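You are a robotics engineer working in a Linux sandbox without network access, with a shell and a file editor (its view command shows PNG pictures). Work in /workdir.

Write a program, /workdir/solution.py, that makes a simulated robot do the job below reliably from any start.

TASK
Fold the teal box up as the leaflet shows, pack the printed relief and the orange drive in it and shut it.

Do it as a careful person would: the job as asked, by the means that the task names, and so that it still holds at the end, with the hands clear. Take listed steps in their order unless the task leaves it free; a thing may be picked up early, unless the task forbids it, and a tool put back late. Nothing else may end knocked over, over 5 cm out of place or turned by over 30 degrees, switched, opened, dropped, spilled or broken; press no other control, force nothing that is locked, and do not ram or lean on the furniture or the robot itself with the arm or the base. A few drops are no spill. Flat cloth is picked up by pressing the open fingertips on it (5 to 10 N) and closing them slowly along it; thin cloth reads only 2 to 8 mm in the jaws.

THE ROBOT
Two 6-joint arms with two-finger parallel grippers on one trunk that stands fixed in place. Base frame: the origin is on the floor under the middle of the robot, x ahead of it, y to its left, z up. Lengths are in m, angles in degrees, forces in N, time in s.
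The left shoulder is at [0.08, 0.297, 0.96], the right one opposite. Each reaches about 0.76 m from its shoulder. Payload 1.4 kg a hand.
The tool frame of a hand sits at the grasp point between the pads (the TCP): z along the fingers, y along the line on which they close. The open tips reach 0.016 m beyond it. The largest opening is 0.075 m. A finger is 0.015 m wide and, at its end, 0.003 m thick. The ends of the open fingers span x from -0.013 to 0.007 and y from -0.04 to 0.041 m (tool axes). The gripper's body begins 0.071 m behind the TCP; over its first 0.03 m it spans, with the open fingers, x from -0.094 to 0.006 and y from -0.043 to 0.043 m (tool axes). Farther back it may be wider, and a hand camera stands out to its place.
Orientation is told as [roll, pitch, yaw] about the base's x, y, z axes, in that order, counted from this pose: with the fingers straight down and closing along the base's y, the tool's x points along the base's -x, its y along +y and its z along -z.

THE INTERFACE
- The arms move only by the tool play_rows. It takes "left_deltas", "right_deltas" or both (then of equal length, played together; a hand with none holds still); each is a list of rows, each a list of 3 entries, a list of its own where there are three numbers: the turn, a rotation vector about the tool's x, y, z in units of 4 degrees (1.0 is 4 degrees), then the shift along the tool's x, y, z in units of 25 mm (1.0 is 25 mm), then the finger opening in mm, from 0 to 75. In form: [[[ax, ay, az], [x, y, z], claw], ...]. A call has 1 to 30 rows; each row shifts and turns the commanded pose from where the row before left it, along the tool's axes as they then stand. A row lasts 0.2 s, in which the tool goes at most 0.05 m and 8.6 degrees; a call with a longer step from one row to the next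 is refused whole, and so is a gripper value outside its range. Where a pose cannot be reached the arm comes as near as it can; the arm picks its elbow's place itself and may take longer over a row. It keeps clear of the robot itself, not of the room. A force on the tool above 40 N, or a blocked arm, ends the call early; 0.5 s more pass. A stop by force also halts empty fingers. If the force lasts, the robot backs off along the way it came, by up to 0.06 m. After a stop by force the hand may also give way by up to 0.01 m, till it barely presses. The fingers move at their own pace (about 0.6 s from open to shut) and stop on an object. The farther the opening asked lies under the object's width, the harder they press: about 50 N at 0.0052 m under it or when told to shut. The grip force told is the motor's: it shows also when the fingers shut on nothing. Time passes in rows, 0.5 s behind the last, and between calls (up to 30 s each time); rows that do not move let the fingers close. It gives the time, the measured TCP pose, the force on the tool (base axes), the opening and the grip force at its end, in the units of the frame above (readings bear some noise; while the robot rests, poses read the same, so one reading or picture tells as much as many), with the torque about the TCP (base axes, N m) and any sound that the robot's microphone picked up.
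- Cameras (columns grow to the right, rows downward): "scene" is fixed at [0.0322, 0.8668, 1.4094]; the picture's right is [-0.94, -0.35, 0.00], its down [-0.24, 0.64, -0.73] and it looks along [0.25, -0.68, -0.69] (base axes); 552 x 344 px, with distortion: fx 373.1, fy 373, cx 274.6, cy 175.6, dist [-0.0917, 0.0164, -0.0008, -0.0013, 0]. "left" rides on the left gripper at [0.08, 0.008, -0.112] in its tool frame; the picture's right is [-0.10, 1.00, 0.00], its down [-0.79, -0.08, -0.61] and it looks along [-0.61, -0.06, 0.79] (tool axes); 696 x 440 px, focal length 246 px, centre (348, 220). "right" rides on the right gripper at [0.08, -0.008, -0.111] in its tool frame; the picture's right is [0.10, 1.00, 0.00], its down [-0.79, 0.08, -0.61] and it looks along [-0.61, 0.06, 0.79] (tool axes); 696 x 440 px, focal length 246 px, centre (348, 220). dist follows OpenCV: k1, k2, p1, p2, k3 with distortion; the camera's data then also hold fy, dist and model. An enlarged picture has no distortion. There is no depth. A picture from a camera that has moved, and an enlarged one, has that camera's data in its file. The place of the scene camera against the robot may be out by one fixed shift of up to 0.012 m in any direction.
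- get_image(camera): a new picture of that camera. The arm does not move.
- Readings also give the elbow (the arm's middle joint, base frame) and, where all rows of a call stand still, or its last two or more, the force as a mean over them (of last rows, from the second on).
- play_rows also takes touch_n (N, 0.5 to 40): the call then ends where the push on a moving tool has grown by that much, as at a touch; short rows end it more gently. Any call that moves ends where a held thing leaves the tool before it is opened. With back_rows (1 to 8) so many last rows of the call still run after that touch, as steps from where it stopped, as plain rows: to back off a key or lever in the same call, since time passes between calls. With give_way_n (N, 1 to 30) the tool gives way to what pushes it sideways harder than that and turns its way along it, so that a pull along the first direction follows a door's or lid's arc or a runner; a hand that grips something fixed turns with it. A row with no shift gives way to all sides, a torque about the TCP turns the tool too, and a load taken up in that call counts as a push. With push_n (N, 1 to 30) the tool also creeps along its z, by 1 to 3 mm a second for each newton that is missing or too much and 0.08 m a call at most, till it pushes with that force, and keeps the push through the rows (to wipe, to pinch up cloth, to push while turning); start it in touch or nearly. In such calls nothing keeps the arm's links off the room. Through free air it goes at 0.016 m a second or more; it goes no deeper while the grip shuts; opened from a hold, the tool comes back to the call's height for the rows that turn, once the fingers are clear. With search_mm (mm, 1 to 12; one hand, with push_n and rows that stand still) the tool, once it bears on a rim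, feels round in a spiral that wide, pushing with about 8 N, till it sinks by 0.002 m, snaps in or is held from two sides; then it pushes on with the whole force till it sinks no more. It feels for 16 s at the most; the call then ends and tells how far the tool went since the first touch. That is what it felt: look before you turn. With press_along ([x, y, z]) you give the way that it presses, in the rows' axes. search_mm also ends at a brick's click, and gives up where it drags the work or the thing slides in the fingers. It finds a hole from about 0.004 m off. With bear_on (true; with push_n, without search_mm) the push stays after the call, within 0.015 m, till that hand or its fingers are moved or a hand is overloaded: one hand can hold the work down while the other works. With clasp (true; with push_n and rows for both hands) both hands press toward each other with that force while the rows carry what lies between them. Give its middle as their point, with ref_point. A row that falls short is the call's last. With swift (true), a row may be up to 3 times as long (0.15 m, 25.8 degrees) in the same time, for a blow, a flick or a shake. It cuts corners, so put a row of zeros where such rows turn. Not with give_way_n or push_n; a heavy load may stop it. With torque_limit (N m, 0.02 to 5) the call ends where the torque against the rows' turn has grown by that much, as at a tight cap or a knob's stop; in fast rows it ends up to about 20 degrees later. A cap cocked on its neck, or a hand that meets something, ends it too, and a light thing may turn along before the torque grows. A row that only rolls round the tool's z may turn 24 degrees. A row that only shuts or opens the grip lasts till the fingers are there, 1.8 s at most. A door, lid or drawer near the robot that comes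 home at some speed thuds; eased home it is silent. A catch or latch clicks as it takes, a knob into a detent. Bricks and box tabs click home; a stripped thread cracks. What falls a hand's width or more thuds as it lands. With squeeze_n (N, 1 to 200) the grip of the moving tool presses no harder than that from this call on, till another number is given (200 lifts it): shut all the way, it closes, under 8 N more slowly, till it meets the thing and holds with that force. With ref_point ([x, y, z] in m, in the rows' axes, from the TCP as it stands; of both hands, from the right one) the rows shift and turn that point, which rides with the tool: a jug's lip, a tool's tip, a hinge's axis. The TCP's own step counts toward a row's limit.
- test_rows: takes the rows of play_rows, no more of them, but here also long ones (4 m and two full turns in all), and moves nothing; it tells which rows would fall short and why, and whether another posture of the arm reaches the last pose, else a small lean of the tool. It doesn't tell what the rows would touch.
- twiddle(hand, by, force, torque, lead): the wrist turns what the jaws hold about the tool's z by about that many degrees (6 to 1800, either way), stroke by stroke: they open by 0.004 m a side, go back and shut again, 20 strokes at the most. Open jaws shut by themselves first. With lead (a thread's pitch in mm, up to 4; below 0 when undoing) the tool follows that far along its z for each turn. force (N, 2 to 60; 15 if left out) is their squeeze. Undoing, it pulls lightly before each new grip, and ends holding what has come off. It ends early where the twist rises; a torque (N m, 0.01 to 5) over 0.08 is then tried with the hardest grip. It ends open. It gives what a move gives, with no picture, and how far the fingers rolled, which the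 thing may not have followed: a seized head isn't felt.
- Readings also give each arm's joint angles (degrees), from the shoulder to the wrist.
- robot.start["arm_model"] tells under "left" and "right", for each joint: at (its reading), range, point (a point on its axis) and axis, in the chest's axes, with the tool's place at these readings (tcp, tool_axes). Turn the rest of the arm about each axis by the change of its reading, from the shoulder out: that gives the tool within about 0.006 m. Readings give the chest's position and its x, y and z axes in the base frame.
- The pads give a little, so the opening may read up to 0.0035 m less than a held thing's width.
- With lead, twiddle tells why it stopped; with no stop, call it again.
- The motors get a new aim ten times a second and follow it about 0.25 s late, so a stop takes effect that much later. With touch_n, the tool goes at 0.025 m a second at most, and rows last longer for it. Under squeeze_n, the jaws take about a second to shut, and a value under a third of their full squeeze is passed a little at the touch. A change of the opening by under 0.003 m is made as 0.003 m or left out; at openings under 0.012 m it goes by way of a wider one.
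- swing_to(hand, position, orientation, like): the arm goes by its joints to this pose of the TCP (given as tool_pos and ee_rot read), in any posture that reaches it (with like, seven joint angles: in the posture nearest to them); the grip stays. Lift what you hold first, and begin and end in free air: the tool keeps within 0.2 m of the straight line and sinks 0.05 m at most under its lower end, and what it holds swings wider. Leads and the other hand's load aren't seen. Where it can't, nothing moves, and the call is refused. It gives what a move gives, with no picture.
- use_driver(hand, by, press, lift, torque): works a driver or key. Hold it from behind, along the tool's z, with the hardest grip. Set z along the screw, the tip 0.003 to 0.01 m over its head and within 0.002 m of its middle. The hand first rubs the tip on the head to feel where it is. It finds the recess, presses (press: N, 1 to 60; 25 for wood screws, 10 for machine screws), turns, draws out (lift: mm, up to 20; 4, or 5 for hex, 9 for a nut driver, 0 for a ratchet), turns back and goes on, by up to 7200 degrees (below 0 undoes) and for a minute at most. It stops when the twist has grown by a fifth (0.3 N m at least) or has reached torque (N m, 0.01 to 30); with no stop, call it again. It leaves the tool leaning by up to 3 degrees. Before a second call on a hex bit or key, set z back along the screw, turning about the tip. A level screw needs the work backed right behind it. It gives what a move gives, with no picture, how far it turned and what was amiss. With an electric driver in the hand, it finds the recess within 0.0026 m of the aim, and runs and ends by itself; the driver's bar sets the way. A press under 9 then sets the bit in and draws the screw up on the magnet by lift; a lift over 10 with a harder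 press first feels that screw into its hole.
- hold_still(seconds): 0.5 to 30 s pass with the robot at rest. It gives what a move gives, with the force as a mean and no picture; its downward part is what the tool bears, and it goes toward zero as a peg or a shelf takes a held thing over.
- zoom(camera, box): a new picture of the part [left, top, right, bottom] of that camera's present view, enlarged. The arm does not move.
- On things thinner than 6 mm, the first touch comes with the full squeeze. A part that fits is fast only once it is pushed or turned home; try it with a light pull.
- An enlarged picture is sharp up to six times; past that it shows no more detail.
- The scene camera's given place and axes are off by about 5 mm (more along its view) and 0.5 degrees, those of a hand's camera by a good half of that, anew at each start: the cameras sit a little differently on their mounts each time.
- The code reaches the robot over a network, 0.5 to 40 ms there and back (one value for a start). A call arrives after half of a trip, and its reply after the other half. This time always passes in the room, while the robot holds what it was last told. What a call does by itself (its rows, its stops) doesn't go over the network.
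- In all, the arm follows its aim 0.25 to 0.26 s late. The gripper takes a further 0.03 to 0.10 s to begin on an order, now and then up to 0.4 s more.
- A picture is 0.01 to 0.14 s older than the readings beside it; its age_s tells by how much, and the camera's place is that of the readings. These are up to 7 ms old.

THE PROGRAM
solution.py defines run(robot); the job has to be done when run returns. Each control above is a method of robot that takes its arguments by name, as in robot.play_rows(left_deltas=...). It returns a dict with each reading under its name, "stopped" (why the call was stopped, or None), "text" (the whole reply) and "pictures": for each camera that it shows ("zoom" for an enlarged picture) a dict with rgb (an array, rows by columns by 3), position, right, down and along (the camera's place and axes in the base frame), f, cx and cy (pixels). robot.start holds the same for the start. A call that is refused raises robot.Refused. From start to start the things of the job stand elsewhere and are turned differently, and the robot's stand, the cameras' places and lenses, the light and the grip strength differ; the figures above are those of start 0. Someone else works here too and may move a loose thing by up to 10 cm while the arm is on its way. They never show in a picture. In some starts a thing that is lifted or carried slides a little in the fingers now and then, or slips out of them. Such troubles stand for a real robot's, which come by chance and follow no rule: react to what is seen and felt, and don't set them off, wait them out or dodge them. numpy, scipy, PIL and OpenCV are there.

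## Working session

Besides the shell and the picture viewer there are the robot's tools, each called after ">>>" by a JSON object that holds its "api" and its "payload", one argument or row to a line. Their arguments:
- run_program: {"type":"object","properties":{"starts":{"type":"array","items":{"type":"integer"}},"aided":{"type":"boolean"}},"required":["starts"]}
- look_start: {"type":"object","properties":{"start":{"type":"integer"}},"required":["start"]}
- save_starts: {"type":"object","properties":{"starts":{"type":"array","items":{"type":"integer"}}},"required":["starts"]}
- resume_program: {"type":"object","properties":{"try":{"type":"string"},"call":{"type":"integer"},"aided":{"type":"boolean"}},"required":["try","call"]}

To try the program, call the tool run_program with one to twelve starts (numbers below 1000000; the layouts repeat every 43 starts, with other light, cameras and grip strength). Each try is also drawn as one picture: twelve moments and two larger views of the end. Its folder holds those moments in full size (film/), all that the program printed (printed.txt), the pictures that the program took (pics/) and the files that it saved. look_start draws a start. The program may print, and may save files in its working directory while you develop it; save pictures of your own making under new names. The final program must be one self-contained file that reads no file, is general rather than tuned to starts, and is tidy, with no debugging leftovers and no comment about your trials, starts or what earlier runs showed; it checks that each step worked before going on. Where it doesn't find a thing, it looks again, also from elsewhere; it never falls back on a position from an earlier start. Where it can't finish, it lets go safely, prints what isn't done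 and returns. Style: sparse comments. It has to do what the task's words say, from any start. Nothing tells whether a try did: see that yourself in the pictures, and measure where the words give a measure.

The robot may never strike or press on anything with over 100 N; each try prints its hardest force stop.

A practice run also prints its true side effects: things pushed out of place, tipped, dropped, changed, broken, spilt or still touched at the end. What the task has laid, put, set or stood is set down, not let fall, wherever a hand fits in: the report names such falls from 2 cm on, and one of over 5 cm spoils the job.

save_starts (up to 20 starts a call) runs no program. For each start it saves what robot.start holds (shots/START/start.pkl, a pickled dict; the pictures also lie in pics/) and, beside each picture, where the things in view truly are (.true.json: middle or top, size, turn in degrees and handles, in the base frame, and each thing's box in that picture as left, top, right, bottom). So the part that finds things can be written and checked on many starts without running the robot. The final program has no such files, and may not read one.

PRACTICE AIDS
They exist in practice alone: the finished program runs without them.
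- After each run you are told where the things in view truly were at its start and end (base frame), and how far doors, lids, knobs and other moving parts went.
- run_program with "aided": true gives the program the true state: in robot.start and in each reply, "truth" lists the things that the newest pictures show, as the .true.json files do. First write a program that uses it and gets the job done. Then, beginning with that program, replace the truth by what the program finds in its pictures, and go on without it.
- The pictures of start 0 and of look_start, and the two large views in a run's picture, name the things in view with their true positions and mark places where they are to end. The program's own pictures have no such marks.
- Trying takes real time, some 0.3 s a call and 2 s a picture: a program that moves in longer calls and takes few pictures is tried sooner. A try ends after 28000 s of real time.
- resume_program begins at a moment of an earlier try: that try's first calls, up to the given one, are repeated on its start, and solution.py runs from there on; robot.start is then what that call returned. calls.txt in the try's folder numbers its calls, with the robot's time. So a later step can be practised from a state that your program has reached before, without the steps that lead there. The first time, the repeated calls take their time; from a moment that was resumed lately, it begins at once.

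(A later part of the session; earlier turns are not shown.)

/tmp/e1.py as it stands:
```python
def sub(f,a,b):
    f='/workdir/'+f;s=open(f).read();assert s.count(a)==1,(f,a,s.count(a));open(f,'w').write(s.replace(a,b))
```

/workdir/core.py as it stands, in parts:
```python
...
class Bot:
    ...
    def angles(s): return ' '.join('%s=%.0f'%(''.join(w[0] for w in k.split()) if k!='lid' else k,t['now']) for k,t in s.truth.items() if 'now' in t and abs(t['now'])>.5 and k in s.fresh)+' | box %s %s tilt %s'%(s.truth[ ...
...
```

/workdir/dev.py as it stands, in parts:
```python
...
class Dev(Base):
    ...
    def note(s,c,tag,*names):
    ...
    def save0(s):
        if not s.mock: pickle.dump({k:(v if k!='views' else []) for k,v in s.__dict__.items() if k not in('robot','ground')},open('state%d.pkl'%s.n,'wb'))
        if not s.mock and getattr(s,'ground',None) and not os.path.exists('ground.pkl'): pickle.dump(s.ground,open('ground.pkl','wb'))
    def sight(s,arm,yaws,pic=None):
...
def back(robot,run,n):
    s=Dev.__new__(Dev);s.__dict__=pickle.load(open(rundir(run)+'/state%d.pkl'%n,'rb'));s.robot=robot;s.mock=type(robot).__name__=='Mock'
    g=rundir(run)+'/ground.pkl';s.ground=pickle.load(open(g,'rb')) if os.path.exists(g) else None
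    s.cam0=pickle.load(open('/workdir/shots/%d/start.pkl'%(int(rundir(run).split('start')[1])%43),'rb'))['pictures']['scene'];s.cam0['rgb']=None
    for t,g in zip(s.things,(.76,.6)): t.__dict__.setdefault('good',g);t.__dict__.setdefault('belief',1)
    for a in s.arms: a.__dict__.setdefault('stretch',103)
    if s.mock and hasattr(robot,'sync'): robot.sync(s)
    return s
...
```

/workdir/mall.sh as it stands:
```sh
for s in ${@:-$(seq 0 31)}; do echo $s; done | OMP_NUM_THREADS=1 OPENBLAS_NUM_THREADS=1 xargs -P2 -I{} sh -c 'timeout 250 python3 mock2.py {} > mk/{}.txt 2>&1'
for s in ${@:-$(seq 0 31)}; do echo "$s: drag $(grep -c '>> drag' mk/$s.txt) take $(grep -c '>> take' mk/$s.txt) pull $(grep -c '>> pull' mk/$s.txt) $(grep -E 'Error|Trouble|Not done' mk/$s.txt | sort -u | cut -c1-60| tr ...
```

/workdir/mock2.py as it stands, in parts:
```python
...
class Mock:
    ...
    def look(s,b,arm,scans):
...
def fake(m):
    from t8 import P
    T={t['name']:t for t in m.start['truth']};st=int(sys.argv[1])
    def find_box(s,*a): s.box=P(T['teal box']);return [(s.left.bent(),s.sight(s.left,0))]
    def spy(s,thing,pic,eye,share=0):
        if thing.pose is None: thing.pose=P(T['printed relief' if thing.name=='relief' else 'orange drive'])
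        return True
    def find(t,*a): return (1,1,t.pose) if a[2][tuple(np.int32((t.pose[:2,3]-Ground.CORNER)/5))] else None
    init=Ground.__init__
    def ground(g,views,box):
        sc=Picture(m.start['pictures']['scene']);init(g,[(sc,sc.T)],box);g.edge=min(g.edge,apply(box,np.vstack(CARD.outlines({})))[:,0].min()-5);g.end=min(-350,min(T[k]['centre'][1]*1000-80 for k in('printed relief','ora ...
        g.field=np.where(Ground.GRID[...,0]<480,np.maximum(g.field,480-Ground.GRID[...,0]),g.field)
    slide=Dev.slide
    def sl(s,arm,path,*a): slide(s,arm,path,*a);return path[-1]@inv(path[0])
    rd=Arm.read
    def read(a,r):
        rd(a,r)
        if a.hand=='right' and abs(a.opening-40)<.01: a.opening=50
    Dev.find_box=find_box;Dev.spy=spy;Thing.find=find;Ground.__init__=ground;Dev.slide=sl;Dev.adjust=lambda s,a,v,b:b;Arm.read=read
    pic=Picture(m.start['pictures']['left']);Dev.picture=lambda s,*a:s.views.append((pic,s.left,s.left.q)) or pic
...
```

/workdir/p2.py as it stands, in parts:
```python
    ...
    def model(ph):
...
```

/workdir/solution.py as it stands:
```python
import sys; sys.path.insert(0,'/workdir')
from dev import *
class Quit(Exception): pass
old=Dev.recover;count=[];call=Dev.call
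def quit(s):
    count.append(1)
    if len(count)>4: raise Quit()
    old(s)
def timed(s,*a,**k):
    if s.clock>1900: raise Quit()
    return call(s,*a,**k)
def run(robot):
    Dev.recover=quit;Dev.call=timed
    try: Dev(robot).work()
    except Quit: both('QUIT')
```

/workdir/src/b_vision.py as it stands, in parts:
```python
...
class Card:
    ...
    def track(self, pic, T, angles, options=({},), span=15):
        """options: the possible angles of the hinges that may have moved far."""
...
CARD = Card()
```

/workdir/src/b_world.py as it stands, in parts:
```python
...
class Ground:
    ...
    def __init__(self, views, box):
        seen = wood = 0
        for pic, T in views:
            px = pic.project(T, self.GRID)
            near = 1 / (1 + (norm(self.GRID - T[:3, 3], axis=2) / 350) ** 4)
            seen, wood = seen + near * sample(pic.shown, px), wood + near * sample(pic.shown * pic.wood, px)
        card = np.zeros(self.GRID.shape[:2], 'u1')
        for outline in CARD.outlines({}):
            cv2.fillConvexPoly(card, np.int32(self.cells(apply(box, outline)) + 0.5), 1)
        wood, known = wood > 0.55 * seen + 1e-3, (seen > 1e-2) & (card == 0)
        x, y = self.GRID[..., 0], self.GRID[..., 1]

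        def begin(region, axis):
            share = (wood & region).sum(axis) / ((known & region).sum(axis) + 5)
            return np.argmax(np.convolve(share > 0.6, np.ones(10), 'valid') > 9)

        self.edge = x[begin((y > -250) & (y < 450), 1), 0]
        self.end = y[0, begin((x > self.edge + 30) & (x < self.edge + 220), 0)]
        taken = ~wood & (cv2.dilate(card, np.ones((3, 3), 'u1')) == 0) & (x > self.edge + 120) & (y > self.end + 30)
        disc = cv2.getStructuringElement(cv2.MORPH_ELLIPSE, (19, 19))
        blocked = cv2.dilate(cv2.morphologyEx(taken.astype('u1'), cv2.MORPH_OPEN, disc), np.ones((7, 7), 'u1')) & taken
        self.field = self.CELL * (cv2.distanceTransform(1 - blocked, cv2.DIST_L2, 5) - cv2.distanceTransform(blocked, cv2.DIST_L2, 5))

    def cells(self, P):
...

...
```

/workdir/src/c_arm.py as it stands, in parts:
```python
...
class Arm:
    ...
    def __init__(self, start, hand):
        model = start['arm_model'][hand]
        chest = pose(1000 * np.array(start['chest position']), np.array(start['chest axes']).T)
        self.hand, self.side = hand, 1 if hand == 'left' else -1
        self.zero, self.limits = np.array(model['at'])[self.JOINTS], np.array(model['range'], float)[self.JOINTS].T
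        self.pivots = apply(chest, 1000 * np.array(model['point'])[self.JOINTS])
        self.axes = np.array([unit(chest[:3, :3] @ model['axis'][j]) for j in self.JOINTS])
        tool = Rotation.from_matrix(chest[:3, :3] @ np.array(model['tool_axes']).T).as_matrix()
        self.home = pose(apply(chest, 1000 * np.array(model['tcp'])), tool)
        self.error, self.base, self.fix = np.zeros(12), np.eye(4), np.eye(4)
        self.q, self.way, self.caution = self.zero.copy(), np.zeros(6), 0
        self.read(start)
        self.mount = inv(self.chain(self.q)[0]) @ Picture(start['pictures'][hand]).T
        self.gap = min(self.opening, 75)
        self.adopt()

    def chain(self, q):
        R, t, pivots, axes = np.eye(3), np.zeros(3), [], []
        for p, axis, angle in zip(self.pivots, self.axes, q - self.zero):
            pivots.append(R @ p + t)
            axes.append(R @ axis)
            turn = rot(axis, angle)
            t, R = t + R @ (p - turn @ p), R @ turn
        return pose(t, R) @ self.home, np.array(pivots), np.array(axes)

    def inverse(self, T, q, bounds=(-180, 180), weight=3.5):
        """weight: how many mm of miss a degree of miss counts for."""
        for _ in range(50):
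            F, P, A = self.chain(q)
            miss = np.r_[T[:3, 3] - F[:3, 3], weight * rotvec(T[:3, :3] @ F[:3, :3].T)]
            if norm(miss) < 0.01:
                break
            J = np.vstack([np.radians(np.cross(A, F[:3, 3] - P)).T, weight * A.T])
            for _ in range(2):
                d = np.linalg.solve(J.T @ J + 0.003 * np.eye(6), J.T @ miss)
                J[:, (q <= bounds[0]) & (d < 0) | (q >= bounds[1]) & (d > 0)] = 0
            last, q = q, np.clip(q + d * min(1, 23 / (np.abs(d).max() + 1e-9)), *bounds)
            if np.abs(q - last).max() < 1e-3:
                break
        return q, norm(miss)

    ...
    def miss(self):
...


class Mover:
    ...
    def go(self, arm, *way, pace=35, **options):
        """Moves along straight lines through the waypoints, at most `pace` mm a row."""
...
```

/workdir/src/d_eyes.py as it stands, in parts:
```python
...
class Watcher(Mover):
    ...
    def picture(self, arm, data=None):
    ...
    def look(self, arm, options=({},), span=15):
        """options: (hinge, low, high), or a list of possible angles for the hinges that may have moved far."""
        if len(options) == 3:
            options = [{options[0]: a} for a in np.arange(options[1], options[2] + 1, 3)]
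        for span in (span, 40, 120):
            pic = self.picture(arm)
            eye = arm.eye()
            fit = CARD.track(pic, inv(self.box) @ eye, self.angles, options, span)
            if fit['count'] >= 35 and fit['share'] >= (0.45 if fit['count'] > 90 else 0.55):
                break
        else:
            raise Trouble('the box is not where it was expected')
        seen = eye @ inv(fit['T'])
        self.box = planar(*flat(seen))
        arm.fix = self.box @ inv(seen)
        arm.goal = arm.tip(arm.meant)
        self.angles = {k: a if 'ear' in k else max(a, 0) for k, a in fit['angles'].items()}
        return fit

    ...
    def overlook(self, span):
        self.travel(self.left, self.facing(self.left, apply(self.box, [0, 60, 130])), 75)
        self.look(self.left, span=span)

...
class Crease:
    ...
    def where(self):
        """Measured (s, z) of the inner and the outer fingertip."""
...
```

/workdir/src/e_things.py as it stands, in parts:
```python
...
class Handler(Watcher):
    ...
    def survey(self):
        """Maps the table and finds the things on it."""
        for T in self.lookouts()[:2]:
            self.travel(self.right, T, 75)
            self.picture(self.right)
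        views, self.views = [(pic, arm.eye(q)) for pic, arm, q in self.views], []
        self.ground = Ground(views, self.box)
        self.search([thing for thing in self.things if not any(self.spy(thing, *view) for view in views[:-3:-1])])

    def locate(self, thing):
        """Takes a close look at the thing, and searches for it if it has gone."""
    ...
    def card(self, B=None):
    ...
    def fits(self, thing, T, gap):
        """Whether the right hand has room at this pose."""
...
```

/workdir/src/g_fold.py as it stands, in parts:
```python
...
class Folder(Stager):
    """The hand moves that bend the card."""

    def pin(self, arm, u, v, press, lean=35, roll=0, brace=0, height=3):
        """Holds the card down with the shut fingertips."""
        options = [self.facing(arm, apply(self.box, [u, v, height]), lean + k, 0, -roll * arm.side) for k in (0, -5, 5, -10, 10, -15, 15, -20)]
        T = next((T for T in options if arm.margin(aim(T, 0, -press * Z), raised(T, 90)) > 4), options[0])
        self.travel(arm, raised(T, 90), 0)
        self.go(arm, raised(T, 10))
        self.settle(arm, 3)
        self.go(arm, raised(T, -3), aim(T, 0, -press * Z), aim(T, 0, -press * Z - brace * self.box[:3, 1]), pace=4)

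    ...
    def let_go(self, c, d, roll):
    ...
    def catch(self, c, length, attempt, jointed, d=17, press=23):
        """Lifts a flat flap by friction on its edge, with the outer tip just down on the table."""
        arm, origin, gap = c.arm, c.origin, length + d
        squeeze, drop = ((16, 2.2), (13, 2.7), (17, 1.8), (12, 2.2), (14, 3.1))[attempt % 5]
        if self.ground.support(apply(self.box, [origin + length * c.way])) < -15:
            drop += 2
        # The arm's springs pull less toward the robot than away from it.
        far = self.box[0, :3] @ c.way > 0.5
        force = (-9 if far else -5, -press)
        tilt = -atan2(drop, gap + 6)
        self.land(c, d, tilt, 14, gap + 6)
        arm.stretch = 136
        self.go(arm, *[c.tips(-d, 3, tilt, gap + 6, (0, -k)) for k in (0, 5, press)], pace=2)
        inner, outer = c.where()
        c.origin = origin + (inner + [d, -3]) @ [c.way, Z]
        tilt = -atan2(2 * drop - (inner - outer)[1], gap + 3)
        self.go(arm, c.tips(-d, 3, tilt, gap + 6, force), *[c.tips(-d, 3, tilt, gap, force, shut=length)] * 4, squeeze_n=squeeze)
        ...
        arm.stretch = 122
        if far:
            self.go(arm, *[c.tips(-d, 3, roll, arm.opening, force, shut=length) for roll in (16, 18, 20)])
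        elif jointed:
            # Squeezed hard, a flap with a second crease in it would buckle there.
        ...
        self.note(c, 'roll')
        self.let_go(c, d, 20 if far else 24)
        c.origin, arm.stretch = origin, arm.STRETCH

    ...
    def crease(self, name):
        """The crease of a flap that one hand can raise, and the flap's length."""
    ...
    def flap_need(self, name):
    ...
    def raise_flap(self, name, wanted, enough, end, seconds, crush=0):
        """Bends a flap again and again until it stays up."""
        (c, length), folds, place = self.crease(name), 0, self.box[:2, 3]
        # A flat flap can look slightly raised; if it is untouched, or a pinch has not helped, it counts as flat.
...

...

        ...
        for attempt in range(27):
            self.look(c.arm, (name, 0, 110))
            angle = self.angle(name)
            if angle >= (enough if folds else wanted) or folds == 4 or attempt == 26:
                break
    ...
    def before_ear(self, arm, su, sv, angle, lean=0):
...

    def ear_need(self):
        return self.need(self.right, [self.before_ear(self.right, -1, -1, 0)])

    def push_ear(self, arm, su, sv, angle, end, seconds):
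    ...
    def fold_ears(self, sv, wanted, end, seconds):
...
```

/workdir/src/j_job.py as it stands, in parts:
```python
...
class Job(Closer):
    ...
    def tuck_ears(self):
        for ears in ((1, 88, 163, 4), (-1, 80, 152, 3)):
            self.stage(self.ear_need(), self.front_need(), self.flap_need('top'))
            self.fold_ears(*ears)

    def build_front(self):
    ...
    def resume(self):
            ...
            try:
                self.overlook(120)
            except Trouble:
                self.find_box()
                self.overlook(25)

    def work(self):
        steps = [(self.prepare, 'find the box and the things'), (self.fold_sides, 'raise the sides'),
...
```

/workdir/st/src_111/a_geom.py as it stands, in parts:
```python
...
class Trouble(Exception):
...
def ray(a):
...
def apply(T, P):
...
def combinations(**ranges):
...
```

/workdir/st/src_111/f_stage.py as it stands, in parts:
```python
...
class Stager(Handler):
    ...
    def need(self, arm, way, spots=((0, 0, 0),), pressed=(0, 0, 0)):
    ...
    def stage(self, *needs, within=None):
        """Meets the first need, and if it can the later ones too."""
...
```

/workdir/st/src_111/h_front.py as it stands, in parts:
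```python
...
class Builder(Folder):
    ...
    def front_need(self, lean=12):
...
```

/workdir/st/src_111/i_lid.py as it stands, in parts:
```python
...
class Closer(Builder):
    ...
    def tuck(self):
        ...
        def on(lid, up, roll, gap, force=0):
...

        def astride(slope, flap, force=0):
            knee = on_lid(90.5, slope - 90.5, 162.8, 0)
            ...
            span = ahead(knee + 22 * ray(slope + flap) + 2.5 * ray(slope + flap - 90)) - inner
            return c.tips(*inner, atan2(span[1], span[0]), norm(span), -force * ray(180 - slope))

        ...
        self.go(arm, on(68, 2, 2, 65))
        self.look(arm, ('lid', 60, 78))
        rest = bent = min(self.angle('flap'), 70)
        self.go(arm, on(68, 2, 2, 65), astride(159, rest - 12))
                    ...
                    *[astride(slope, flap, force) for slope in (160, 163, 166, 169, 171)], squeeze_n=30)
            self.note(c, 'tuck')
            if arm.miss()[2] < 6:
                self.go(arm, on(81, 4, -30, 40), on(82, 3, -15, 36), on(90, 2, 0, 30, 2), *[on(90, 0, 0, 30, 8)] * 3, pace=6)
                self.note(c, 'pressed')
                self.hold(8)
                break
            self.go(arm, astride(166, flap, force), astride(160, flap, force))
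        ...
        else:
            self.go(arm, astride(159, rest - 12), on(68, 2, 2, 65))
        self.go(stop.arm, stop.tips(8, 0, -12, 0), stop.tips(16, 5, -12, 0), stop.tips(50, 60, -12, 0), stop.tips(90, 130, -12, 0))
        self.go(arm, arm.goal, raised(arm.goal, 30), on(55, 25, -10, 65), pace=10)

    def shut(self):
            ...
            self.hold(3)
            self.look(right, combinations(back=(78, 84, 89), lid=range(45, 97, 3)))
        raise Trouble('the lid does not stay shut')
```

```bash
cd /workdir; cat > /tmp/p.py <<'E'
exec(open('/tmp/e1.py').read())
sub('src/c_arm.py',"""        F, P, A = self.chain(q)
        J = np.cross(A, (F @ self.TIP)""","""        F, P, A = self.chain(q + self.error[:6])
        J = np.cross(A, (F @ self.TIP)""")
sub('src/c_arm.py',"""self.zero, self.limits = np.array(model['at'])[self.JOINTS], np.array(model['range'], float)[self.JOINTS].T""",
"""self.zero, self.range = np.array(model['at'])[self.JOINTS], np.array(model['range'], float)[self.JOINTS].T""")
sub('src/c_arm.py',"""    def chain(self, q):
""","""    @property
    def limits(self):
        \"\"\"The joints' ends as they read: a joint that reads low meets its end early.\"\"\"
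        error = 1.15 * self.error[:6]
        return self.range + [np.maximum(1 - error, 0), np.minimum(-1 - error, 0)]

    def chain(self, q):
""")
sub('src/d_eyes.py',"""        for span in (span, 40, 120):
            pic = self.picture(arm)
            eye = arm.eye()
            fit = CARD.track(pic, inv(self.box) @ eye, self.angles, options, span)
            if fit['count'] >= 35 and fit['share'] >= (0.45 if fit['count'] > 90 else 0.55):
                break
        else:
            raise Trouble('the box is not where it was expected')
        seen = eye @ inv(fit['T'])
""","""        fits = []
        for span in (span, 40, 120):
            pic = self.picture(arm)
            fit = CARD.track(pic, inv(self.box) @ arm.eye(), self.angles, options, span)
            if fit['count'] >= 35 and fit['share'] >= (0.45 if fit['count'] > 90 else 0.55):
                fits.append(fit)
                if fit['share'] > 0.66 or 'inner' in self.angles:
                    break
        if not fits:
            raise Trouble('the box is not where it was expected')
        fit = max(fits, key=lambda fit: fit['share'])
        seen = arm.eye() @ inv(fit['T'])
""")
sub('src/d_eyes.py',"        self.look(self.left, span=span)","        return self.look(self.left, span=span)")
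sub('src/j_job.py',"""            try:
                self.overlook(120)
            except Trouble:
                self.find_box()
                self.overlook(25)
""","""            try:
                fit = self.overlook(120)
            except Trouble:
                self.find_box()
                fit = self.overlook(25)
            for name in [name for name in self.angles if name[-1] in '+-']:
                if fit['share'] < 0.66 and (name[:4] == 'wing' or 'inner' not in self.angles):
                    fit = self.look(self.left, (name, 0, 110))
""")
sub('src/g_fold.py',"""        force = (-9 if far else -5, -press)""","""        force = (-self.draw if far else -5, -press)""")
sub('src/g_fold.py',"""    \"\"\"The hand moves that bend the card.\"\"\"
""","""    \"\"\"The hand moves that bend the card.\"\"\"
    draw = 7.7
""")
sub('src/g_fold.py',"""        self.let_go(c, d, 20 if far else 24)
""","""        if far and c.where()[0, 0] < -d - 16:
            # The card slid on the table.
            self.draw = max(self.draw - 1.2, 5)
        self.let_go(c, d, 20 if far else 24)
""")
sub('src/g_fold.py',"""        (c, length), folds, place = self.crease(name), 0, self.box[:2, 3]""","""        (c, length), folds, place, most = self.crease(name), 0, self.box[:2, 3], 110""")
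sub('src/g_fold.py',"""            self.look(c.arm, (name, 0, 110))
            angle = self.angle(name)
""","""            self.look(c.arm, (name, 0, most))
            angle = self.angle(name)
            most = min(2 * angle + 50, 110)
""")
sub('src/b_world.py',"""        taken = ~wood & (cv2.dilate(card, np.ones((3, 3), 'u1')) == 0) & (x > self.edge + 120) & (y > self.end + 30)
        disc = cv2.getStructuringElement(cv2.MORPH_ELLIPSE, (19, 19))
        blocked = cv2.dilate(cv2.morphologyEx(taken.astype('u1'), cv2.MORPH_OPEN, disc), np.ones((7, 7), 'u1')) & taken
""","""        self.taken = np.uint8(~wood & (cv2.dilate(card, np.ones((3, 3), 'u1')) == 0) & (x > self.edge + 120) & (y > self.end + 30))
        self.chart([])

    def chart(self, things):
        \"\"\"What is large, and neither table nor one of the things, is in the way.\"\"\"
        for thing in things:
            cv2.fillConvexPoly(self.taken, cv2.convexHull(np.int32(self.cells(apply(thing.pose, thing.corners)) + 0.5)), 0)
        disc = cv2.getStructuringElement(cv2.MORPH_ELLIPSE, (19, 19))
        blocked = cv2.dilate(cv2.morphologyEx(self.taken, cv2.MORPH_OPEN, disc), np.ones((7, 7), 'u1')) & self.taken
""")
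sub('src/e_things.py',"""for view in views[:-3:-1])])
""","""for view in views[:-3:-1])])
        self.ground.chart(self.things)
""")
sub('src/i_lid.py',"""        def astride(slope, flap, force=0):""","""        def astride(slope, flap, force=0, down=0):""")
sub('src/i_lid.py',"""norm(span), -force * ray(180 - slope))""","""norm(span), -force * ray(180 - slope) - [0, down])""")
sub('src/i_lid.py',"""            self.note(c, 'tuck')
""","""            self.note(c, 'tuck')
            for down in (3, 5.5):
                if arm.miss()[2] >= 6:
                    self.go(arm, *[astride(171, flap, force, down)] * 2)
                    self.note(c, 'down')
""")
sub('src/i_lid.py',"""        self.look(arm, ('lid', 60, 78))
""","""        with suppress(Trouble):
            self.look(arm, ('lid', 60, 78))
""")
sub('src/i_lid.py',"""            self.go(arm, astride(159, rest - 12), on(68, 2, 2, 65))
""","""            self.go(arm, astride(159, rest - 12), on(68, 2, 2, 65))
            self.angles['flap'] = 70
""")
sub('src/i_lid.py',"""combinations(back=(78, 84, 89), lid=range(45, 97, 3)))""","""combinations(back=(78, 84, 89), lid=range(45, 97, 3)) + combinations(back=range(35, 75, 7), lid=range(35, 70, 7)))""")
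sub('dev.py',"a.__dict__.setdefault('stretch',103)","a.__dict__.setdefault('stretch',103);a.__dict__.setdefault('range',a.__dict__.get('limits'))")
sub('dev.py',"if not s.mock and getattr(s,'ground',None) and not os.path.exists('ground.pkl'):","if not s.mock and getattr(s,'ground',None) and s.n<130:")
E
python3 /tmp/p.py; head -20 src/a_geom.py; grep -n "init(g" mock2.py
```

```text
"""Folds the teal mailer, packs the relief and the drive, and shuts it. Lengths are in mm."""
import itertools
import re

import cv2
import numpy as np
from numpy.linalg import inv, norm
from scipy.ndimage import map_coordinates
from scipy.optimize import least_squares
from scipy.spatial.transform import Rotation

TABLE = 740.0
X, Y, Z = np.eye(3)


class Trouble(Exception):
    pass


def sin(a):
52:        sc=Picture(m.start['pictures']['scene']);init(g,[(sc,sc.T)],box);g.edge=min(g.edge,apply(box,np.vstack(CARD.outlines({})))[:,0].min()-5);g.end=min(-350,min(T[k]['centre'][1]*1000-80 for k in('printed relief','orange drive')))
```

```bash
cd /workdir; sed -i 's/^import re$/import re\nfrom contextlib import suppress/' src/a_geom.py; sed -i 's/^    slide=Dev.slide$/    slide=Dev.slide;ch=Ground.chart;Ground.chart=lambda g,t:t or ch(g,t)/' mock2.py; time sh mall.sh 22 7 16 25 3 5 21 8 17 0
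```

```text
22: drag 1 take 3 pull 0  time 659 pics 38 cpu 11 tuck apart 21 358 r 362 84 853
7: drag 4 take 2 pull 0  time 683 pics 41 cpu 10 tuck apart 21 373 r 362 84 853
16: drag 2 take 2 pull 0  time 645 pics 39 cpu 10 tuck apart 21 344 r 355 101 853
25: drag 1 take 3 pull 0  time 658 pics 38 cpu 10 tuck apart 21 358 r 362 84 853
3: drag 2 take 2 pull 1  time 678 pics 39 cpu 12 tuck apart 21 358 r 362 77 853
5: drag 1 take 2 pull 0  time 636 pics 38 cpu 9 tuck apart 21 341 r 362 84 853
21: drag 1 take 4 pull 0  time 691 pics 38 cpu 12 tuck apart 21 376 r 362 84 853
8: drag 5 take 3 pull 0  time 724 pics 42 cpu 12 tuck apart 21 402 r 362 84 853
17: drag 4 take 3 pull 1  time 736 pics 41 cpu 13 tuck apart 21 401 r 362 84 853
0: drag 2 take 4 pull 0  time 698 pics 39 cpu 12 push_ear apart 23 130 r 426 76 755 tuck apart 21 380 r 362 77 853
real	0m57.454s
user	1m52.819s
sys	0m0.648s
```

```bash
cd /workdir; cat > /tmp/p.py <<'E'
exec(open('/tmp/e1.py').read())
sub('mock2.py',"Dev.adjust=lambda s,a,v,b:b;","Dev.adjust=lambda s,a,v,b:(a.error.__setitem__(3,float(os.environ.get('E3',0))),b)[1];")
E
python3 /tmp/p.py; E3=4.5 sh mall.sh 22 7 16 5 0 19; echo; E3=-4 sh mall.sh 22 16
```

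```text
22: drag 1 take 3 pull 0  time 660 pics 38 cpu 11 tuck apart 21 359 r 362 84 853
7: drag 4 take 2 pull 0  time 683 pics 41 cpu 10 tuck apart 21 373 r 362 84 853
16: drag 2 take 2 pull 0  time 648 pics 39 cpu 10 tuck apart 21 348 r 355 101 853
5: drag 1 take 2 pull 0  time 636 pics 38 cpu 9 tuck apart 21 341 r 362 84 853
0: drag 2 take 3 pull 0  time 674 pics 39 cpu 11 push_ear wrist 224 95 l 227 243 808 push_ear apart 24 112 r 416 94 755 tuck apart 21 362 r 362 77 853
19: drag 1 take 4 pull 0  time 678 pics 38 cpu 12 tuck apart 21 372 r 362 84 853

22: drag 1 take 3 pull 0  time 658 pics 38 cpu 11 tuck apart 21 355 r 362 84 853
16: drag 2 take 2 pull 0  time 644 pics 39 cpu 10 tuck apart 21 342 r 355 101 853
```

```bash
cd /workdir; cat > /tmp/p.py <<'E'
exec(open('/tmp/e1.py').read())
sub('src/g_fold.py',"""    def ear_need(self):
        return self.need(self.right, [self.before_ear(self.right, -1, -1, 0)])
""","""    def ear_need(self, sv):
        arm = self.left if sv > 0 else self.right
        return self.need(arm, [self.before_ear(arm, -1, sv, 0)])
""")
sub('src/j_job.py',"""        for ears in ((1, 88, 163, 4), (-1, 80, 152, 3)):
            self.stage(self.ear_need(), self.front_need(), self.flap_need('top'))
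            self.fold_ears(*ears)
""","""        for sv, *how in ((1, 88, 163, 4), (-1, 80, 152, 3)):
            self.stage(self.ear_need(sv), self.ear_need(-1), self.front_need(), self.flap_need('top'))
            self.fold_ears(sv, *how)
""")
E
python3 /tmp/p.py; E3=4.5 sh mall.sh 0 16 23 28; sh mall.sh 0 16 23 28; grep ">> drag" mk/0.txt mk/16.txt
```

```text
0: drag 2 take 4 pull 0  time 699 pics 39 cpu 13 tuck apart 21 379 r 369 84 853
16: drag 2 take 2 pull 0  time 648 pics 39 cpu 11 tuck apart 21 348 r 355 101 853
23: drag 2 take 2 pull 0  time 646 pics 39 cpu 10 tuck apart 21 347 r 352 84 853
28: drag 1 take 4 pull 0  time 674 pics 38 cpu 12 tuck apart 21 373 r 362 84 853
0: drag 2 take 4 pull 0  time 698 pics 39 cpu 13 push_ear apart 23 130 r 426 76 755 tuck apart 21 380 r 362 77 853
16: drag 2 take 2 pull 0  time 645 pics 39 cpu 11 tuck apart 21 344 r 355 101 853
23: drag 2 take 2 pull 0  time 644 pics 39 cpu 11 tuck apart 21 345 r 352 84 853
28: drag 1 take 4 pull 0  time 672 pics 38 cpu 12 tuck apart 21 371 r 362 84 853
mk/0.txt:10 >> drag [360. 122.   8.] t=24
mk/0.txt:265 >> drag [380. 140.   0.] t=456
mk/16.txt:10 >> drag [330. 140.   0.] t=24
mk/16.txt:43 >> drag [370. 158.   4.] t=78
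```

>>> {"api": "run_program", "payload": {
  "starts": [21,16,25,7,3,5,1,4,8,10,11,17],
  "aided": true
}}

```text
start 21: the program ran to its end; ended at 1684 s after 1073 calls; force stops 4, the hardest at 40 N; side effects: none; picture: runs/120_start21/film.png
truly, at the start (base frame, m): teal box middle [0.471, 0.231, 0.741], turned -19.0 degrees; printed relief middle [0.433, -0.122, 0.752], turned 103.0 degrees; teal box inside top [0.472, 0.233, 0.743], turned -19.0 degrees; orange drive middle [0.342, 0.006, 0.749], turned 94.0 degrees; teal box left side middle [0.374, 0.265, 0.741], turned to 0.0 degrees (shut 90.0, open 0.0); teal box left front ear middle [0.338, 0.16, 0.741], turned to -0.0 degrees (shut 90.0, open 0.0); teal box front wall middle [0.436, 0.129, 0.741], turned to -0.0 degrees (shut 90.0, open 0.0); teal box left back ear middle [0.409, 0.366, 0.741], turned to 0.0 degrees (shut 90.0, open 0.0); teal box wall top middle [0.428, 0.105, 0.741], turned to -0.0 degrees (shut 90.0, open 0.0); teal box inner wall middle [0.42, 0.082, 0.741], turned to 0.0 degrees (shut 90.0, open 0.0); teal box back wall middle [0.506, 0.333, 0.741], turned to -0.0 degrees (shut 90.0, open 0.0); teal box right side middle [0.569, 0.197, 0.741], turned to 0.0 degrees (shut 90.0, open 0.0); teal box right front ear middle [0.533, 0.093, 0.741], turned to -0.0 degrees (shut 90.0, open 0.0); teal box left lid wing middle [0.452, 0.464, 0.741], turned to 0.0 degrees (shut 90.0, open 0.0); teal box right back ear middle [0.604, 0.299, 0.741], turned to 0.0 degrees (shut 90.0, open 0.0); teal box lid middle [0.54, 0.431, 0.741], turned to 0.0 degrees (shut 90.0, open 0.0)
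truly, at the end (base frame, m): teal box middle [0.392, 0.102, 0.741], turned 2.0 degrees; printed relief middle [0.357, 0.109, 0.755], turned 92.0 degrees; teal box inside top [0.392, 0.104, 0.743], turned 2.0 degrees; orange drive middle [0.423, 0.11, 0.752], turned 92.0 degrees; teal box left back ear middle [0.333, 0.184, 0.763], turned to 89.4 degrees (shut 90.0, open 0.0); teal box back wall middle [0.39, 0.19, 0.763], turned to 87.1 degrees (shut 90.0, open 0.0); teal box right back ear middle [0.448, 0.187, 0.763], turned to 89.3 degrees (shut 90.0, open 0.0); teal box lid middle [0.392, 0.109, 0.784], turned to 93.0 degrees (shut 90.0, open 0.0); teal box left lid wing middle [0.315, 0.105, 0.768], turned to 89.9 degrees (shut 90.0, open 0.0); teal box left side middle [0.311, 0.1, 0.763], turned to 89.1 degrees (shut 90.0, open 0.0); teal box right lid wing middle [0.467, 0.109, 0.768], turned to 97.7 degrees (shut 90.0, open 0.0); teal box right side middle [0.474, 0.105, 0.763], turned to 89.1 degrees (shut 90.0, open 0.0)
truly, parts that move: teal box left side turns from 90 (shut) to 0 (open) degrees: 0 at the start, 0 to 137.4 on the way, 89.1 at the end; teal box left front ear turns from 90 (shut) to 0 (open) degrees: -0 at the start, -7.2 to 153.7 on the way, 89.5 at the end; teal box front wall turns from 90 (shut) to 0 (open) degrees: -0 at the start, -0.1 to 95.8 on the way, 89.3 at the end; teal box left back ear turns from 90 (shut) to 0 (open) degrees: 0 at the start, -7.2 to 158.3 on the way, 89.4 at the end; teal box wall top turns from 90 (shut) to 0 (open) degrees: -0 at the start, -0.1 to 139.9 on the way, 86.8 at the end; teal box inner wall turns from 90 (shut) to 0 (open) degrees: 0 at the start, -1.1 to 110.3 on the way, 92.2 at the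 end; teal box back wall turns from 90 (shut) to 0 (open) degrees: -0 at the start, -0.4 to 90.6 on the way, 87.1 at the end; teal box right side turns from 90 (shut) to 0 (open) degrees: 0 at the start, 0 to 136.6 on the way, 89.1 at the end
Trouble: a move was cut short: stopped in row 4 (left hand): the force on the tool passed its limit
Trouble: a move was cut short: stopped in row 2 (right hand): the force on the tool passed its limi
Trouble: a move was cut short: stopped in row 4 (right hand): the force on the tool passed its limi
Trouble: a move was cut short: stopped in row 6 (left hand): the force on the tool passed its limit
The box is folded, packed and shut.

start 16: the program ran to its end; ended at 1485 s after 935 calls; force stops 1, the hardest at 40 N; side effects: none; picture: runs/120_start16/film.png
truly, at the start (base frame, m): teal box middle [0.327, 0.151, 0.741], turned -6.0 degrees; printed relief middle [0.245, -0.175, 0.752], turned 93.0 degrees; teal box inside top [0.327, 0.152, 0.743], turned -6.0 degrees; orange drive middle [0.416, -0.299, 0.749], turned -59.0 degrees; teal box front wall middle [0.316, 0.043, 0.741], turned to -0.0 degrees (shut 90.0, open 0.0); teal box wall top middle [0.313, 0.018, 0.741], turned to 0.0 degrees (shut 90.0, open 0.0); teal box inner wall middle [0.311, -0.006, 0.741], turned to 0.0 degrees (shut 90.0, open 0.0); teal box right side middle [0.429, 0.14, 0.741], turned to 0.0 degrees (shut 90.0, open 0.0); teal box right front ear middle [0.418, 0.03, 0.741], turned to -0.0 degrees (shut 90.0, open 0.0); teal box left side middle [0.224, 0.161, 0.741], turned to 0.0 degrees (shut 90.0, open 0.0); teal box left front ear middle [0.213, 0.051, 0.741], turned to -0.0 degrees (shut 90.0, open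 0.0); teal box back wall middle [0.338, 0.258, 0.741], turned to -0.0 degrees (shut 90.0, open 0.0); teal box right back ear middle [0.44, 0.247, 0.741], turned to 0.0 degrees (shut 90.0, open 0.0); teal box left back ear middle [0.235, 0.268, 0.741], turned to 0.0 degrees (shut 90.0, open 0.0); leaflet middle [0.585, 0.092, 0.873], turned -93.0 degrees; teal box lid middle [0.348, 0.361, 0.741], turned to 0.0 degrees (shut 90.0, open 0.0)
truly, at the end (base frame, m): teal box middle [0.388, 0.138, 0.741], turned 1.0 degrees; printed relief middle [0.355, 0.144, 0.755], turned 91.0 degrees; teal box inside top [0.388, 0.14, 0.743], turned 1.0 degrees; orange drive middle [0.421, 0.139, 0.752], turned 91.0 degrees; teal box left back ear middle [0.33, 0.221, 0.763], turned to 89.3 degrees (shut 90.0, open 0.0); teal box back wall middle [0.387, 0.226, 0.763], turned to 87.1 degrees (shut 90.0, open 0.0); teal box right back ear middle [0.445, 0.222, 0.763], turned to 89.3 degrees (shut 90.0, open 0.0); teal box lid middle [0.388, 0.146, 0.784], turned to 93.5 degrees (shut 90.0, open 0.0); teal box left lid wing middle [0.311, 0.142, 0.767], turned to 88.9 degrees (shut 90.0, open 0.0); teal box left side middle [0.306, 0.138, 0.763], turned to 89.2 degrees (shut 90.0, open 0.0); teal box right lid wing middle [0.464, 0.144, 0.767], turned to 94.6 degrees (shut 90.0, open 0.0); teal box right side middle [0.47, 0.139, 0.763], turned to 89.2 degrees (shut 90.0, open 0.0); teal box wall top middle [0.389, 0.055, 0.785], turned to 86.2 degrees (shut 90.0, open 0.0); teal box lid flap middle [0.389, 0.063, 0.765], turned to 85.6 degrees (shut 90.0, open 0.0); teal box left front ear middle [0.334, 0.054, 0.763], turned to 89.5 degrees (shut 90.0, open 0.0); teal box inner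 wall middle [0.389, 0.059, 0.764], turned to 93.2 degrees (shut 90.0, open 0.0)
truly, parts that move: teal box front wall turns from 90 (shut) to 0 (open) degrees: -0 at the start, -0.1 to 93.2 on the way, 89.3 at the end; teal box wall top turns from 90 (shut) to 0 (open) degrees: 0 at the start, -0.1 to 141.3 on the way, 86.2 at the end; teal box inner wall turns from 90 (shut) to 0 (open) degrees: 0 at the start, -1.3 to 108.5 on the way, 93.2 at the end; teal box right side turns from 90 (shut) to 0 (open) degrees: 0 at the start, 0 to 133.8 on the way, 89.2 at the end; teal box right front ear turns from 90 (shut) to 0 (open) degrees: -0 at the start, -1.1 to 145.7 on the way, 89.5 at the end; teal box left side turns from 90 (shut) to 0 (open) degrees: 0 at the start, 0 to 143.3 on the way, 89.2 at the end; teal box left front ear turns from 90 (shut) to 0 (open) degrees: -0 at the start, -15.2 to 144.5 on the way, 89.5 at the end; teal box back wall turns from 90 (shut) to 0 (open) degrees: -0 at the start, -0.5 to 90.6 on the way, 87.1 at the end
Trouble: the box has slid away
Trouble: the box has slid away
Trouble: a move was cut short: stopped in row 2 (right hand): the force on the tool passed its limi
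The box is folded, packed and shut.

start 25: the program ran to its end; ended at 1207 s after 758 calls; force stops 0; side effects: none; picture: runs/120_start25/film.png
truly, at the start (base frame, m): teal box middle [0.472, 0.271, 0.741], turned -1.0 degrees; printed relief middle [0.372, -0.043, 0.752], turned 31.0 degrees; teal box inside top [0.472, 0.272, 0.743], turned -1.0 degrees; orange drive middle [0.472, -0.186, 0.749], turned 22.0 degrees; teal box left lid wing middle [0.381, 0.486, 0.741], turned to 0.0 degrees (shut 90.0, open 0.0); teal box left back ear middle [0.37, 0.379, 0.741], turned to 0.0 degrees (shut 90.0, open 0.0); teal box lid middle [0.475, 0.482, 0.741], turned to 0.0 degrees (shut 90.0, open 0.0); teal box lid flap middle [0.476, 0.58, 0.741], turned to 0.0 degrees (shut 90.0, open 0.0); teal box left side middle [0.369, 0.272, 0.741], turned to 0.0 degrees (shut 90.0, open 0.0); teal box back wall middle [0.473, 0.379, 0.741], turned to -0.0 degrees (shut 90.0, open 0.0); teal box right lid wing middle [0.568, 0.484, 0.741], turned to 0.0 degrees (shut 90.0, open 0.0)
truly, at the end (base frame, m): teal box middle [0.369, 0.149, 0.741], turned 1.0 degrees; printed relief middle [0.402, 0.157, 0.755], turned 91.0 degrees; teal box inside top [0.369, 0.15, 0.743], turned 1.0 degrees; orange drive middle [0.335, 0.152, 0.752], turned 91.0 degrees; teal box left back ear middle [0.31, 0.231, 0.763], turned to 89.3 degrees (shut 90.0, open 0.0); teal box back wall middle [0.367, 0.236, 0.763], turned to 87.2 degrees (shut 90.0, open 0.0); teal box right back ear middle [0.425, 0.233, 0.763], turned to 89.3 degrees (shut 90.0, open 0.0); teal box lid middle [0.369, 0.156, 0.781], turned to 95.1 degrees (shut 90.0, open 0.0);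 teal box left lid wing middle [0.293, 0.152, 0.765], turned to 91.4 degrees (shut 90.0, open 0.0); teal box left side middle [0.288, 0.147, 0.763], turned to 89.6 degrees (shut 90.0, open 0.0); teal box right lid wing middle [0.445, 0.155, 0.765], turned to 93.7 degrees (shut 90.0, open 0.0); teal box right side middle [0.451, 0.15, 0.763], turned to 89.6 degrees (shut 90.0, open 0.0); teal box wall top middle [0.371, 0.065, 0.784], turned to 94.3 degrees (shut 90.0, open 0.0); teal box left front ear middle [0.316, 0.064, 0.763], turned to 89.5 degrees (shut 90.0, open 0.0); teal box lid flap middle [0.371, 0.073, 0.761], turned to 84.3 degrees (shut 90.0, open 0.0); teal box inner wall middle [0.371, 0.069, 0.763], turned to 84.9 degrees (shut 90.0, open 0.0)
truly, parts that move: teal box left lid wing turns from 90 (shut) to 0 (open) degrees: 0 at the start, -0.1 to 154.8 on the way, 91.4 at the end; teal box left back ear turns from 90 (shut) to 0 (open) degrees: 0 at the start, -30.9 to 159.1 on the way, 89.3 at the end; teal box lid turns from 90 (shut) to 0 (open) degrees: 0 at the start, -2.2 to 95.1 on the way, 95.1 at the end; teal box lid flap turns from 90 (shut) to 0 (open) degrees: 0 at the start, 0 to 102.1 on the way, 84.3 at the end; teal box left side turns from 90 (shut) to 0 (open) degrees: 0 at the start, 0 to 148.8 on the way, 89.6 at the end; teal box back wall turns from 90 (shut) to 0 (open) degrees: -0 at the start, -1.4 to 90.6 on the way, 87.2 at the end; teal box right lid wing turns from 90 (shut) to 0 (open) degrees: 0 at the start, 0 to 158.9 on the way, 93.7 at the end; teal box left front ear turns from 90 (shut) to 0 (open) degrees: -0 at the start, -30.6 to 144.9 on the way, 89.5 at the end
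Trouble: the front wall does not stand up
The box is folded, packed and shut.

start 7: the program ran to its end; ended at 1338 s after 856 calls; force stops 2, the hardest at 40 N; side effects: none; picture: runs/120_start7/film.png
truly, at the start (base frame, m): teal box middle [0.464, 0.326, 0.741], turned 161.0 degrees; printed relief middle [0.418, -0.137, 0.752], turned -170.0 degrees; teal box inside top [0.464, 0.324, 0.743], turned 161.0 degrees; orange drive middle [0.6, -0.067, 0.749], turned 35.0 degrees; teal box right front ear middle [0.402, 0.464, 0.741], turned to -0.0 degrees (shut 90.0, open 0.0); teal box right side middle [0.367, 0.359, 0.741], turned to 0.0 degrees (shut 90.0, open 0.0); teal box inner wall middle [0.515, 0.475, 0.741], turned to 0.0 degrees (shut 90.0, open 0.0); teal box wall top middle [0.507, 0.452, 0.741], turned to 0.0 degrees (shut 90.0, open 0.0); teal box front wall middle [0.499, 0.429, 0.741], turned to -0.0 degrees (shut 90.0, open 0.0); teal box right back ear middle [0.332, 0.257, 0.741], turned to 0.0 degrees (shut 90.0, open 0.0); teal box left front ear middle [0.597, 0.398, 0.741], turned to -0.0 degrees (shut 90.0, open 0.0)
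truly, at the end (base frame, m): teal box middle [0.397, 0.147, 0.741], turned -2.0 degrees; printed relief middle [0.42, -0.012, 0.752], turned -135.0 degrees; teal box inside top [0.397, 0.148, 0.743], turned -2.0 degrees; orange drive middle [0.427, 0.153, 0.752], turned 87.0 degrees; teal box wall top middle [0.394, 0.063, 0.785], turned to 82.3 degrees (shut 90.0, open 0.0); teal box front wall middle [0.394, 0.06, 0.763], turned to 89.4 degrees (shut 90.0, open 0.0); teal box inner wall middle [0.394, 0.067, 0.764], turned to 96.7 degrees (shut 90.0, open 0.0); teal box left front ear middle [0.339, 0.065, 0.763], turned to 89.5 degrees (shut 90.0, open 0.0); teal box right side middle [0.479, 0.144, 0.763], turned to 88.6 degrees (shut 90.0, open 0.0); teal box left side middle [0.315, 0.149, 0.763], turned to 89.1 degrees (shut 90.0, open 0.0); teal box left lid wing middle [0.327, 0.363, 0.758], turned to 92.3 degrees (shut 90.0, open 0.0); teal box right back ear middle [0.457, 0.229, 0.763], turned to 88.3 degrees (shut 90.0, open 0.0); teal box left back ear middle [0.342, 0.231, 0.763], turned to 90.4 degrees (shut 90.0, open 0.0); teal box lid flap middle [0.406, 0.449, 0.756], turned to 56.4 degrees (shut 90.0, open 0.0); teal box back wall middle [0.4, 0.255, 0.742], turned to 0.0 degrees (shut 90.0, open 0.0); teal box lid middle [0.403, 0.358, 0.742], turned to -0.0 degrees (shut 90.0, open 0.0)
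truly, parts that move: teal box right front ear turns from 90 (shut) to 0 (open) degrees: -0 at the start, -6.6 to 146.3 on the way, 89.5 at the end; teal box right side turns from 90 (shut) to 0 (open) degrees: 0 at the start, 0 to 139 on the way, 88.6 at the end; teal box inner wall turns from 90 (shut) to 0 (open) degrees: 0 at the start, -1.3 to 108.3 on the way, 96.7 at the end; teal box wall top turns from 90 (shut) to 0 (open) degrees: 0 at the start, -0.1 to 136.6 on the way, 82.3 at the end; teal box front wall turns from 90 (shut) to 0 (open) degrees: -0 at the start, -0.5 to 92.3 on the way, 89.4 at the end; teal box right back ear turns from 90 (shut) to 0 (open) degrees: 0 at the start, -6.8 to 154 on the way, 88.3 at the end; teal box left front ear turns from 90 (shut) to 0 (open) degrees: -0 at the start, -26.6 to 147.1 on the way, 89.5 at the end; teal box right lid wing turns from 90 (shut) to 0 (open) degrees: 0 at the start, 0 to 156.9 on the way, 93.1 at the end
Trouble: the box has slid away
Trouble: the box has slid away
Trouble: a move was cut short: stopped in row 2 (left hand): the force on the tool passed its limit
Trouble: a move was cut short: stopped in row 11 (left hand): the force on the tool passed its limi
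Trouble: a move was cut short: stopped in row 8 (right hand): the held thing left the tool; the com
QUIT

start 3: the program ran to its end; ended at 1050 s after 668 calls; force stops 0; side effects: none; picture: runs/120_start3/film.png
truly, at the start (base frame, m): teal box middle [0.422, -0.04, 0.741], turned -17.0 degrees; printed relief middle [0.638, -0.118, 0.752], turned -108.0 degrees; teal box inside top [0.423, -0.038, 0.743], turned -17.0 degrees; orange drive middle [0.589, -0.315, 0.749], turned -23.0 degrees; teal box lid flap middle [0.513, 0.257, 0.741], turned to 0.0 degrees (shut 90.0, open 0.0); teal box left lid wing middle [0.396, 0.192, 0.741], turned to 0.0 degrees (shut 90.0, open 0.0); teal box lid middle [0.484, 0.162, 0.741], turned to 0.0 degrees (shut 90.0, open 0.0); teal box left back ear middle [0.356, 0.093, 0.741], turned to 0.0 degrees (shut 90.0, open 0.0); teal box right lid wing middle [0.575, 0.138, 0.741], turned to 0.0 degrees (shut 90.0, open 0.0)
truly, at the end (base frame, m): teal box middle [0.376, 0.128, 0.741], turned -1.0 degrees; printed relief middle [0.341, 0.134, 0.755], turned -91.0 degrees; teal box inside top [0.376, 0.13, 0.743], turned -1.0 degrees; orange drive middle [0.405, 0.128, 0.752], turned 89.0 degrees; teal box left back ear middle [0.32, 0.213, 0.763], turned to 89.2 degrees (shut 90.0, open 0.0); teal box back wall middle [0.378, 0.216, 0.763], turned to 85.9 degrees (shut 90.0, open 0.0); teal box right back ear middle [0.435, 0.211, 0.763], turned to 89.2 degrees (shut 90.0, open 0.0); teal box lid middle [0.376, 0.138, 0.801], turned to 82.5 degrees (shut 90.0, open 0.0); teal box left lid wing middle [0.299, 0.133, 0.785], turned to 88.3 degrees (shut 90.0, open 0.0); teal box left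 side middle [0.294, 0.13, 0.763], turned to 89.5 degrees (shut 90.0, open 0.0); teal box right lid wing middle [0.451, 0.13, 0.785], turned to 96.5 degrees (shut 90.0, open 0.0); teal box right side middle [0.458, 0.127, 0.763], turned to 89.5 degrees (shut 90.0, open 0.0); teal box lid flap middle [0.375, 0.054, 0.801], turned to 86.5 degrees (shut 90.0, open 0.0); teal box wall top middle [0.374, 0.045, 0.784], turned to 94.1 degrees (shut 90.0, open 0.0); teal box left front ear middle [0.32, 0.046, 0.763], turned to 89.5 degrees (shut 90.0, open 0.0); teal box inner wall middle [0.374, 0.049, 0.763], turned to 84.9 degrees (shut 90.0, open 0.0)
truly, parts that move: teal box lid flap turns from 90 (shut) to 0 (open) degrees: 0 at the start, 0 to 107.8 on the way, 86.5 at the end; teal box left lid wing turns from 90 (shut) to 0 (open) degrees: 0 at the start, 0 to 149.4 on the way, 88.3 at the end; teal box lid turns from 90 (shut) to 0 (open) degrees: 0 at the start, -1.5 to 83 on the way, 82.5 at the end; teal box left back ear turns from 90 (shut) to 0 (open) degrees: 0 at the start, -28.2 to 158.2 on the way, 89.2 at the end; teal box right lid wing turns from 90 (shut) to 0 (open) degrees: 0 at the start, 0 to 163.4 on the way, 96.5 at the end; teal box inner wall turns from 90 (shut) to 0 (open) degrees: 0 at the start, -0.5 to 107.8 on the way, 84.9 at the end; teal box wall top turns from 90 (shut) to 0 (open) degrees: -0 at the start, -0.1 to 133.5 on the way, 94.1 at the end; teal box front wall turns from 90 (shut) to 0 (open) degrees: -0 at the start, -0.1 to 91.2 on the way, 89.3 at the end
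The box is folded, packed and shut.

start 5: the program ran to its end; ended at 1025 s after 649 calls; force stops 0; side effects: none; picture: runs/120_start5/film.png
truly, at the start (base frame, m): teal box middle [0.492, 0.023, 0.741], turned -3.0 degrees; printed relief middle [0.367, -0.213, 0.752], turned 2.0 degrees; teal box inside top [0.492, 0.024, 0.743], turned -3.0 degrees; orange drive middle [0.572, -0.335, 0.749], turned 17.0 degrees; teal box left back ear middle [0.394, 0.136, 0.741], turned to 0.0 degrees (shut 90.0, open 0.0); teal box left side middle [0.389, 0.028, 0.741], turned to 0.0 degrees (shut 90.0, open 0.0); teal box left lid wing middle [0.409, 0.241, 0.741], turned to 0.0 degrees (shut 90.0, open 0.0); teal box back wall middle [0.497, 0.131, 0.741], turned to -0.0 degrees (shut 90.0, open 0.0); teal box left front ear middle [0.383, -0.082, 0.741], turned to -0.0 degrees (shut 90.0, open 0.0); teal box lid middle [0.502, 0.234, 0.741], turned to 0.0 degrees (shut 90.0, open 0.0); teal box front wall middle [0.486, -0.085, 0.741], turned to -0.0 degrees (shut 90.0, open 0.0); teal box wall top middle [0.485, -0.11, 0.741], turned to 0.0 degrees (shut 90.0, open 0.0); teal box inner wall middle [0.483, -0.135, 0.741], turned to 0.0 degrees (shut 90.0, open 0.0); teal box right back ear middle [0.6, 0.125, 0.741], turned to 0.0 degrees (shut 90.0, open 0.0); teal box right side middle [0.595, 0.017, 0.741], turned to 0.0 degrees (shut 90.0, open 0.0); teal box lid flap middle [0.508, 0.332, 0.741], turned to 0.0 degrees (shut 90.0, open 0.0)
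truly, at the end (base frame, m): teal box middle [0.382, 0.124, 0.741], turned 2.0 degrees; printed relief middle [0.412, 0.13, 0.755], turned 92.0 degrees; teal box inside top [0.382, 0.125, 0.743], turned 2.0 degrees; orange drive middle [0.346, 0.125, 0.752], turned 92.0 degrees; teal box left back ear middle [0.322, 0.205, 0.763], turned to 89.3 degrees (shut 90.0, open 0.0); teal box back wall middle [0.379, 0.211, 0.763], turned to 87.0 degrees (shut 90.0, open 0.0); teal box right back ear middle [0.436, 0.209, 0.763], turned to 89.3 degrees (shut 90.0, open 0.0); teal box lid middle [0.382, 0.131, 0.785], turned to 92.9 degrees (shut 90.0, open 0.0); teal box left lid wing middle [0.305, 0.125, 0.768], turned to 90.0 degrees (shut 90.0, open 0.0); teal box left side middle [0.3, 0.121, 0.763], turned to 89.2 degrees (shut 90.0, open 0.0); teal box right lid wing middle [0.458, 0.131, 0.768], turned to 94.5 degrees (shut 90.0, open 0.0); teal box right side middle [0.464, 0.127, 0.763], turned to 89.2 degrees (shut 90.0, open 0.0); teal box lid flap middle [0.385, 0.048, 0.768], turned to 86.4 degrees (shut 90.0, open 0.0); teal box wall top middle [0.385, 0.04, 0.784], turned to 90.8 degrees (shut 90.0, open 0.0); teal box left front ear middle [0.331, 0.038, 0.763], turned to 89.5 degrees (shut 90.0, open 0.0); teal box inner wall middle [0.385, 0.044, 0.763], turned to 88.4 degrees (shut 90.0, open 0.0)
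truly, parts that move: teal box left back ear turns from 90 (shut) to 0 (open) degrees: 0 at the start, -30.9 to 158.6 on the way, 89.3 at the end; teal box left side turns from 90 (shut) to 0 (open) degrees: 0 at the start, 0 to 148.7 on the way, 89.2 at the end; teal box left lid wing turns from 90 (shut) to 0 (open) degrees: 0 at the start, 0 to 152.3 on the way, 90 at the end; teal box back wall turns from 90 (shut) to 0 (open) degrees: -0 at the start, -0.4 to 90.6 on the way, 87 at the end; teal box left front ear turns from 90 (shut) to 0 (open) degrees: -0 at the start, -30.7 to 150.5 on the way, 89.5 at the end; teal box lid turns from 90 (shut) to 0 (open) degrees: 0 at the start, -0.9 to 92.9 on the way, 92.9 at the end; teal box front wall turns from 90 (shut) to 0 (open) degrees: -0 at the start, -0.4 to 91.1 on the way, 89.3 at the end; teal box wall top turns from 90 (shut) to 0 (open) degrees: 0 at the start, 0 to 134.4 on the way, 90.8 at the end
The box is folded, packed and shut.

start 1: the program ran to its end; ended at 1330 s after 835 calls; force stops 2, the hardest at 40 N; side effects: none; picture: runs/120_start1/film.png
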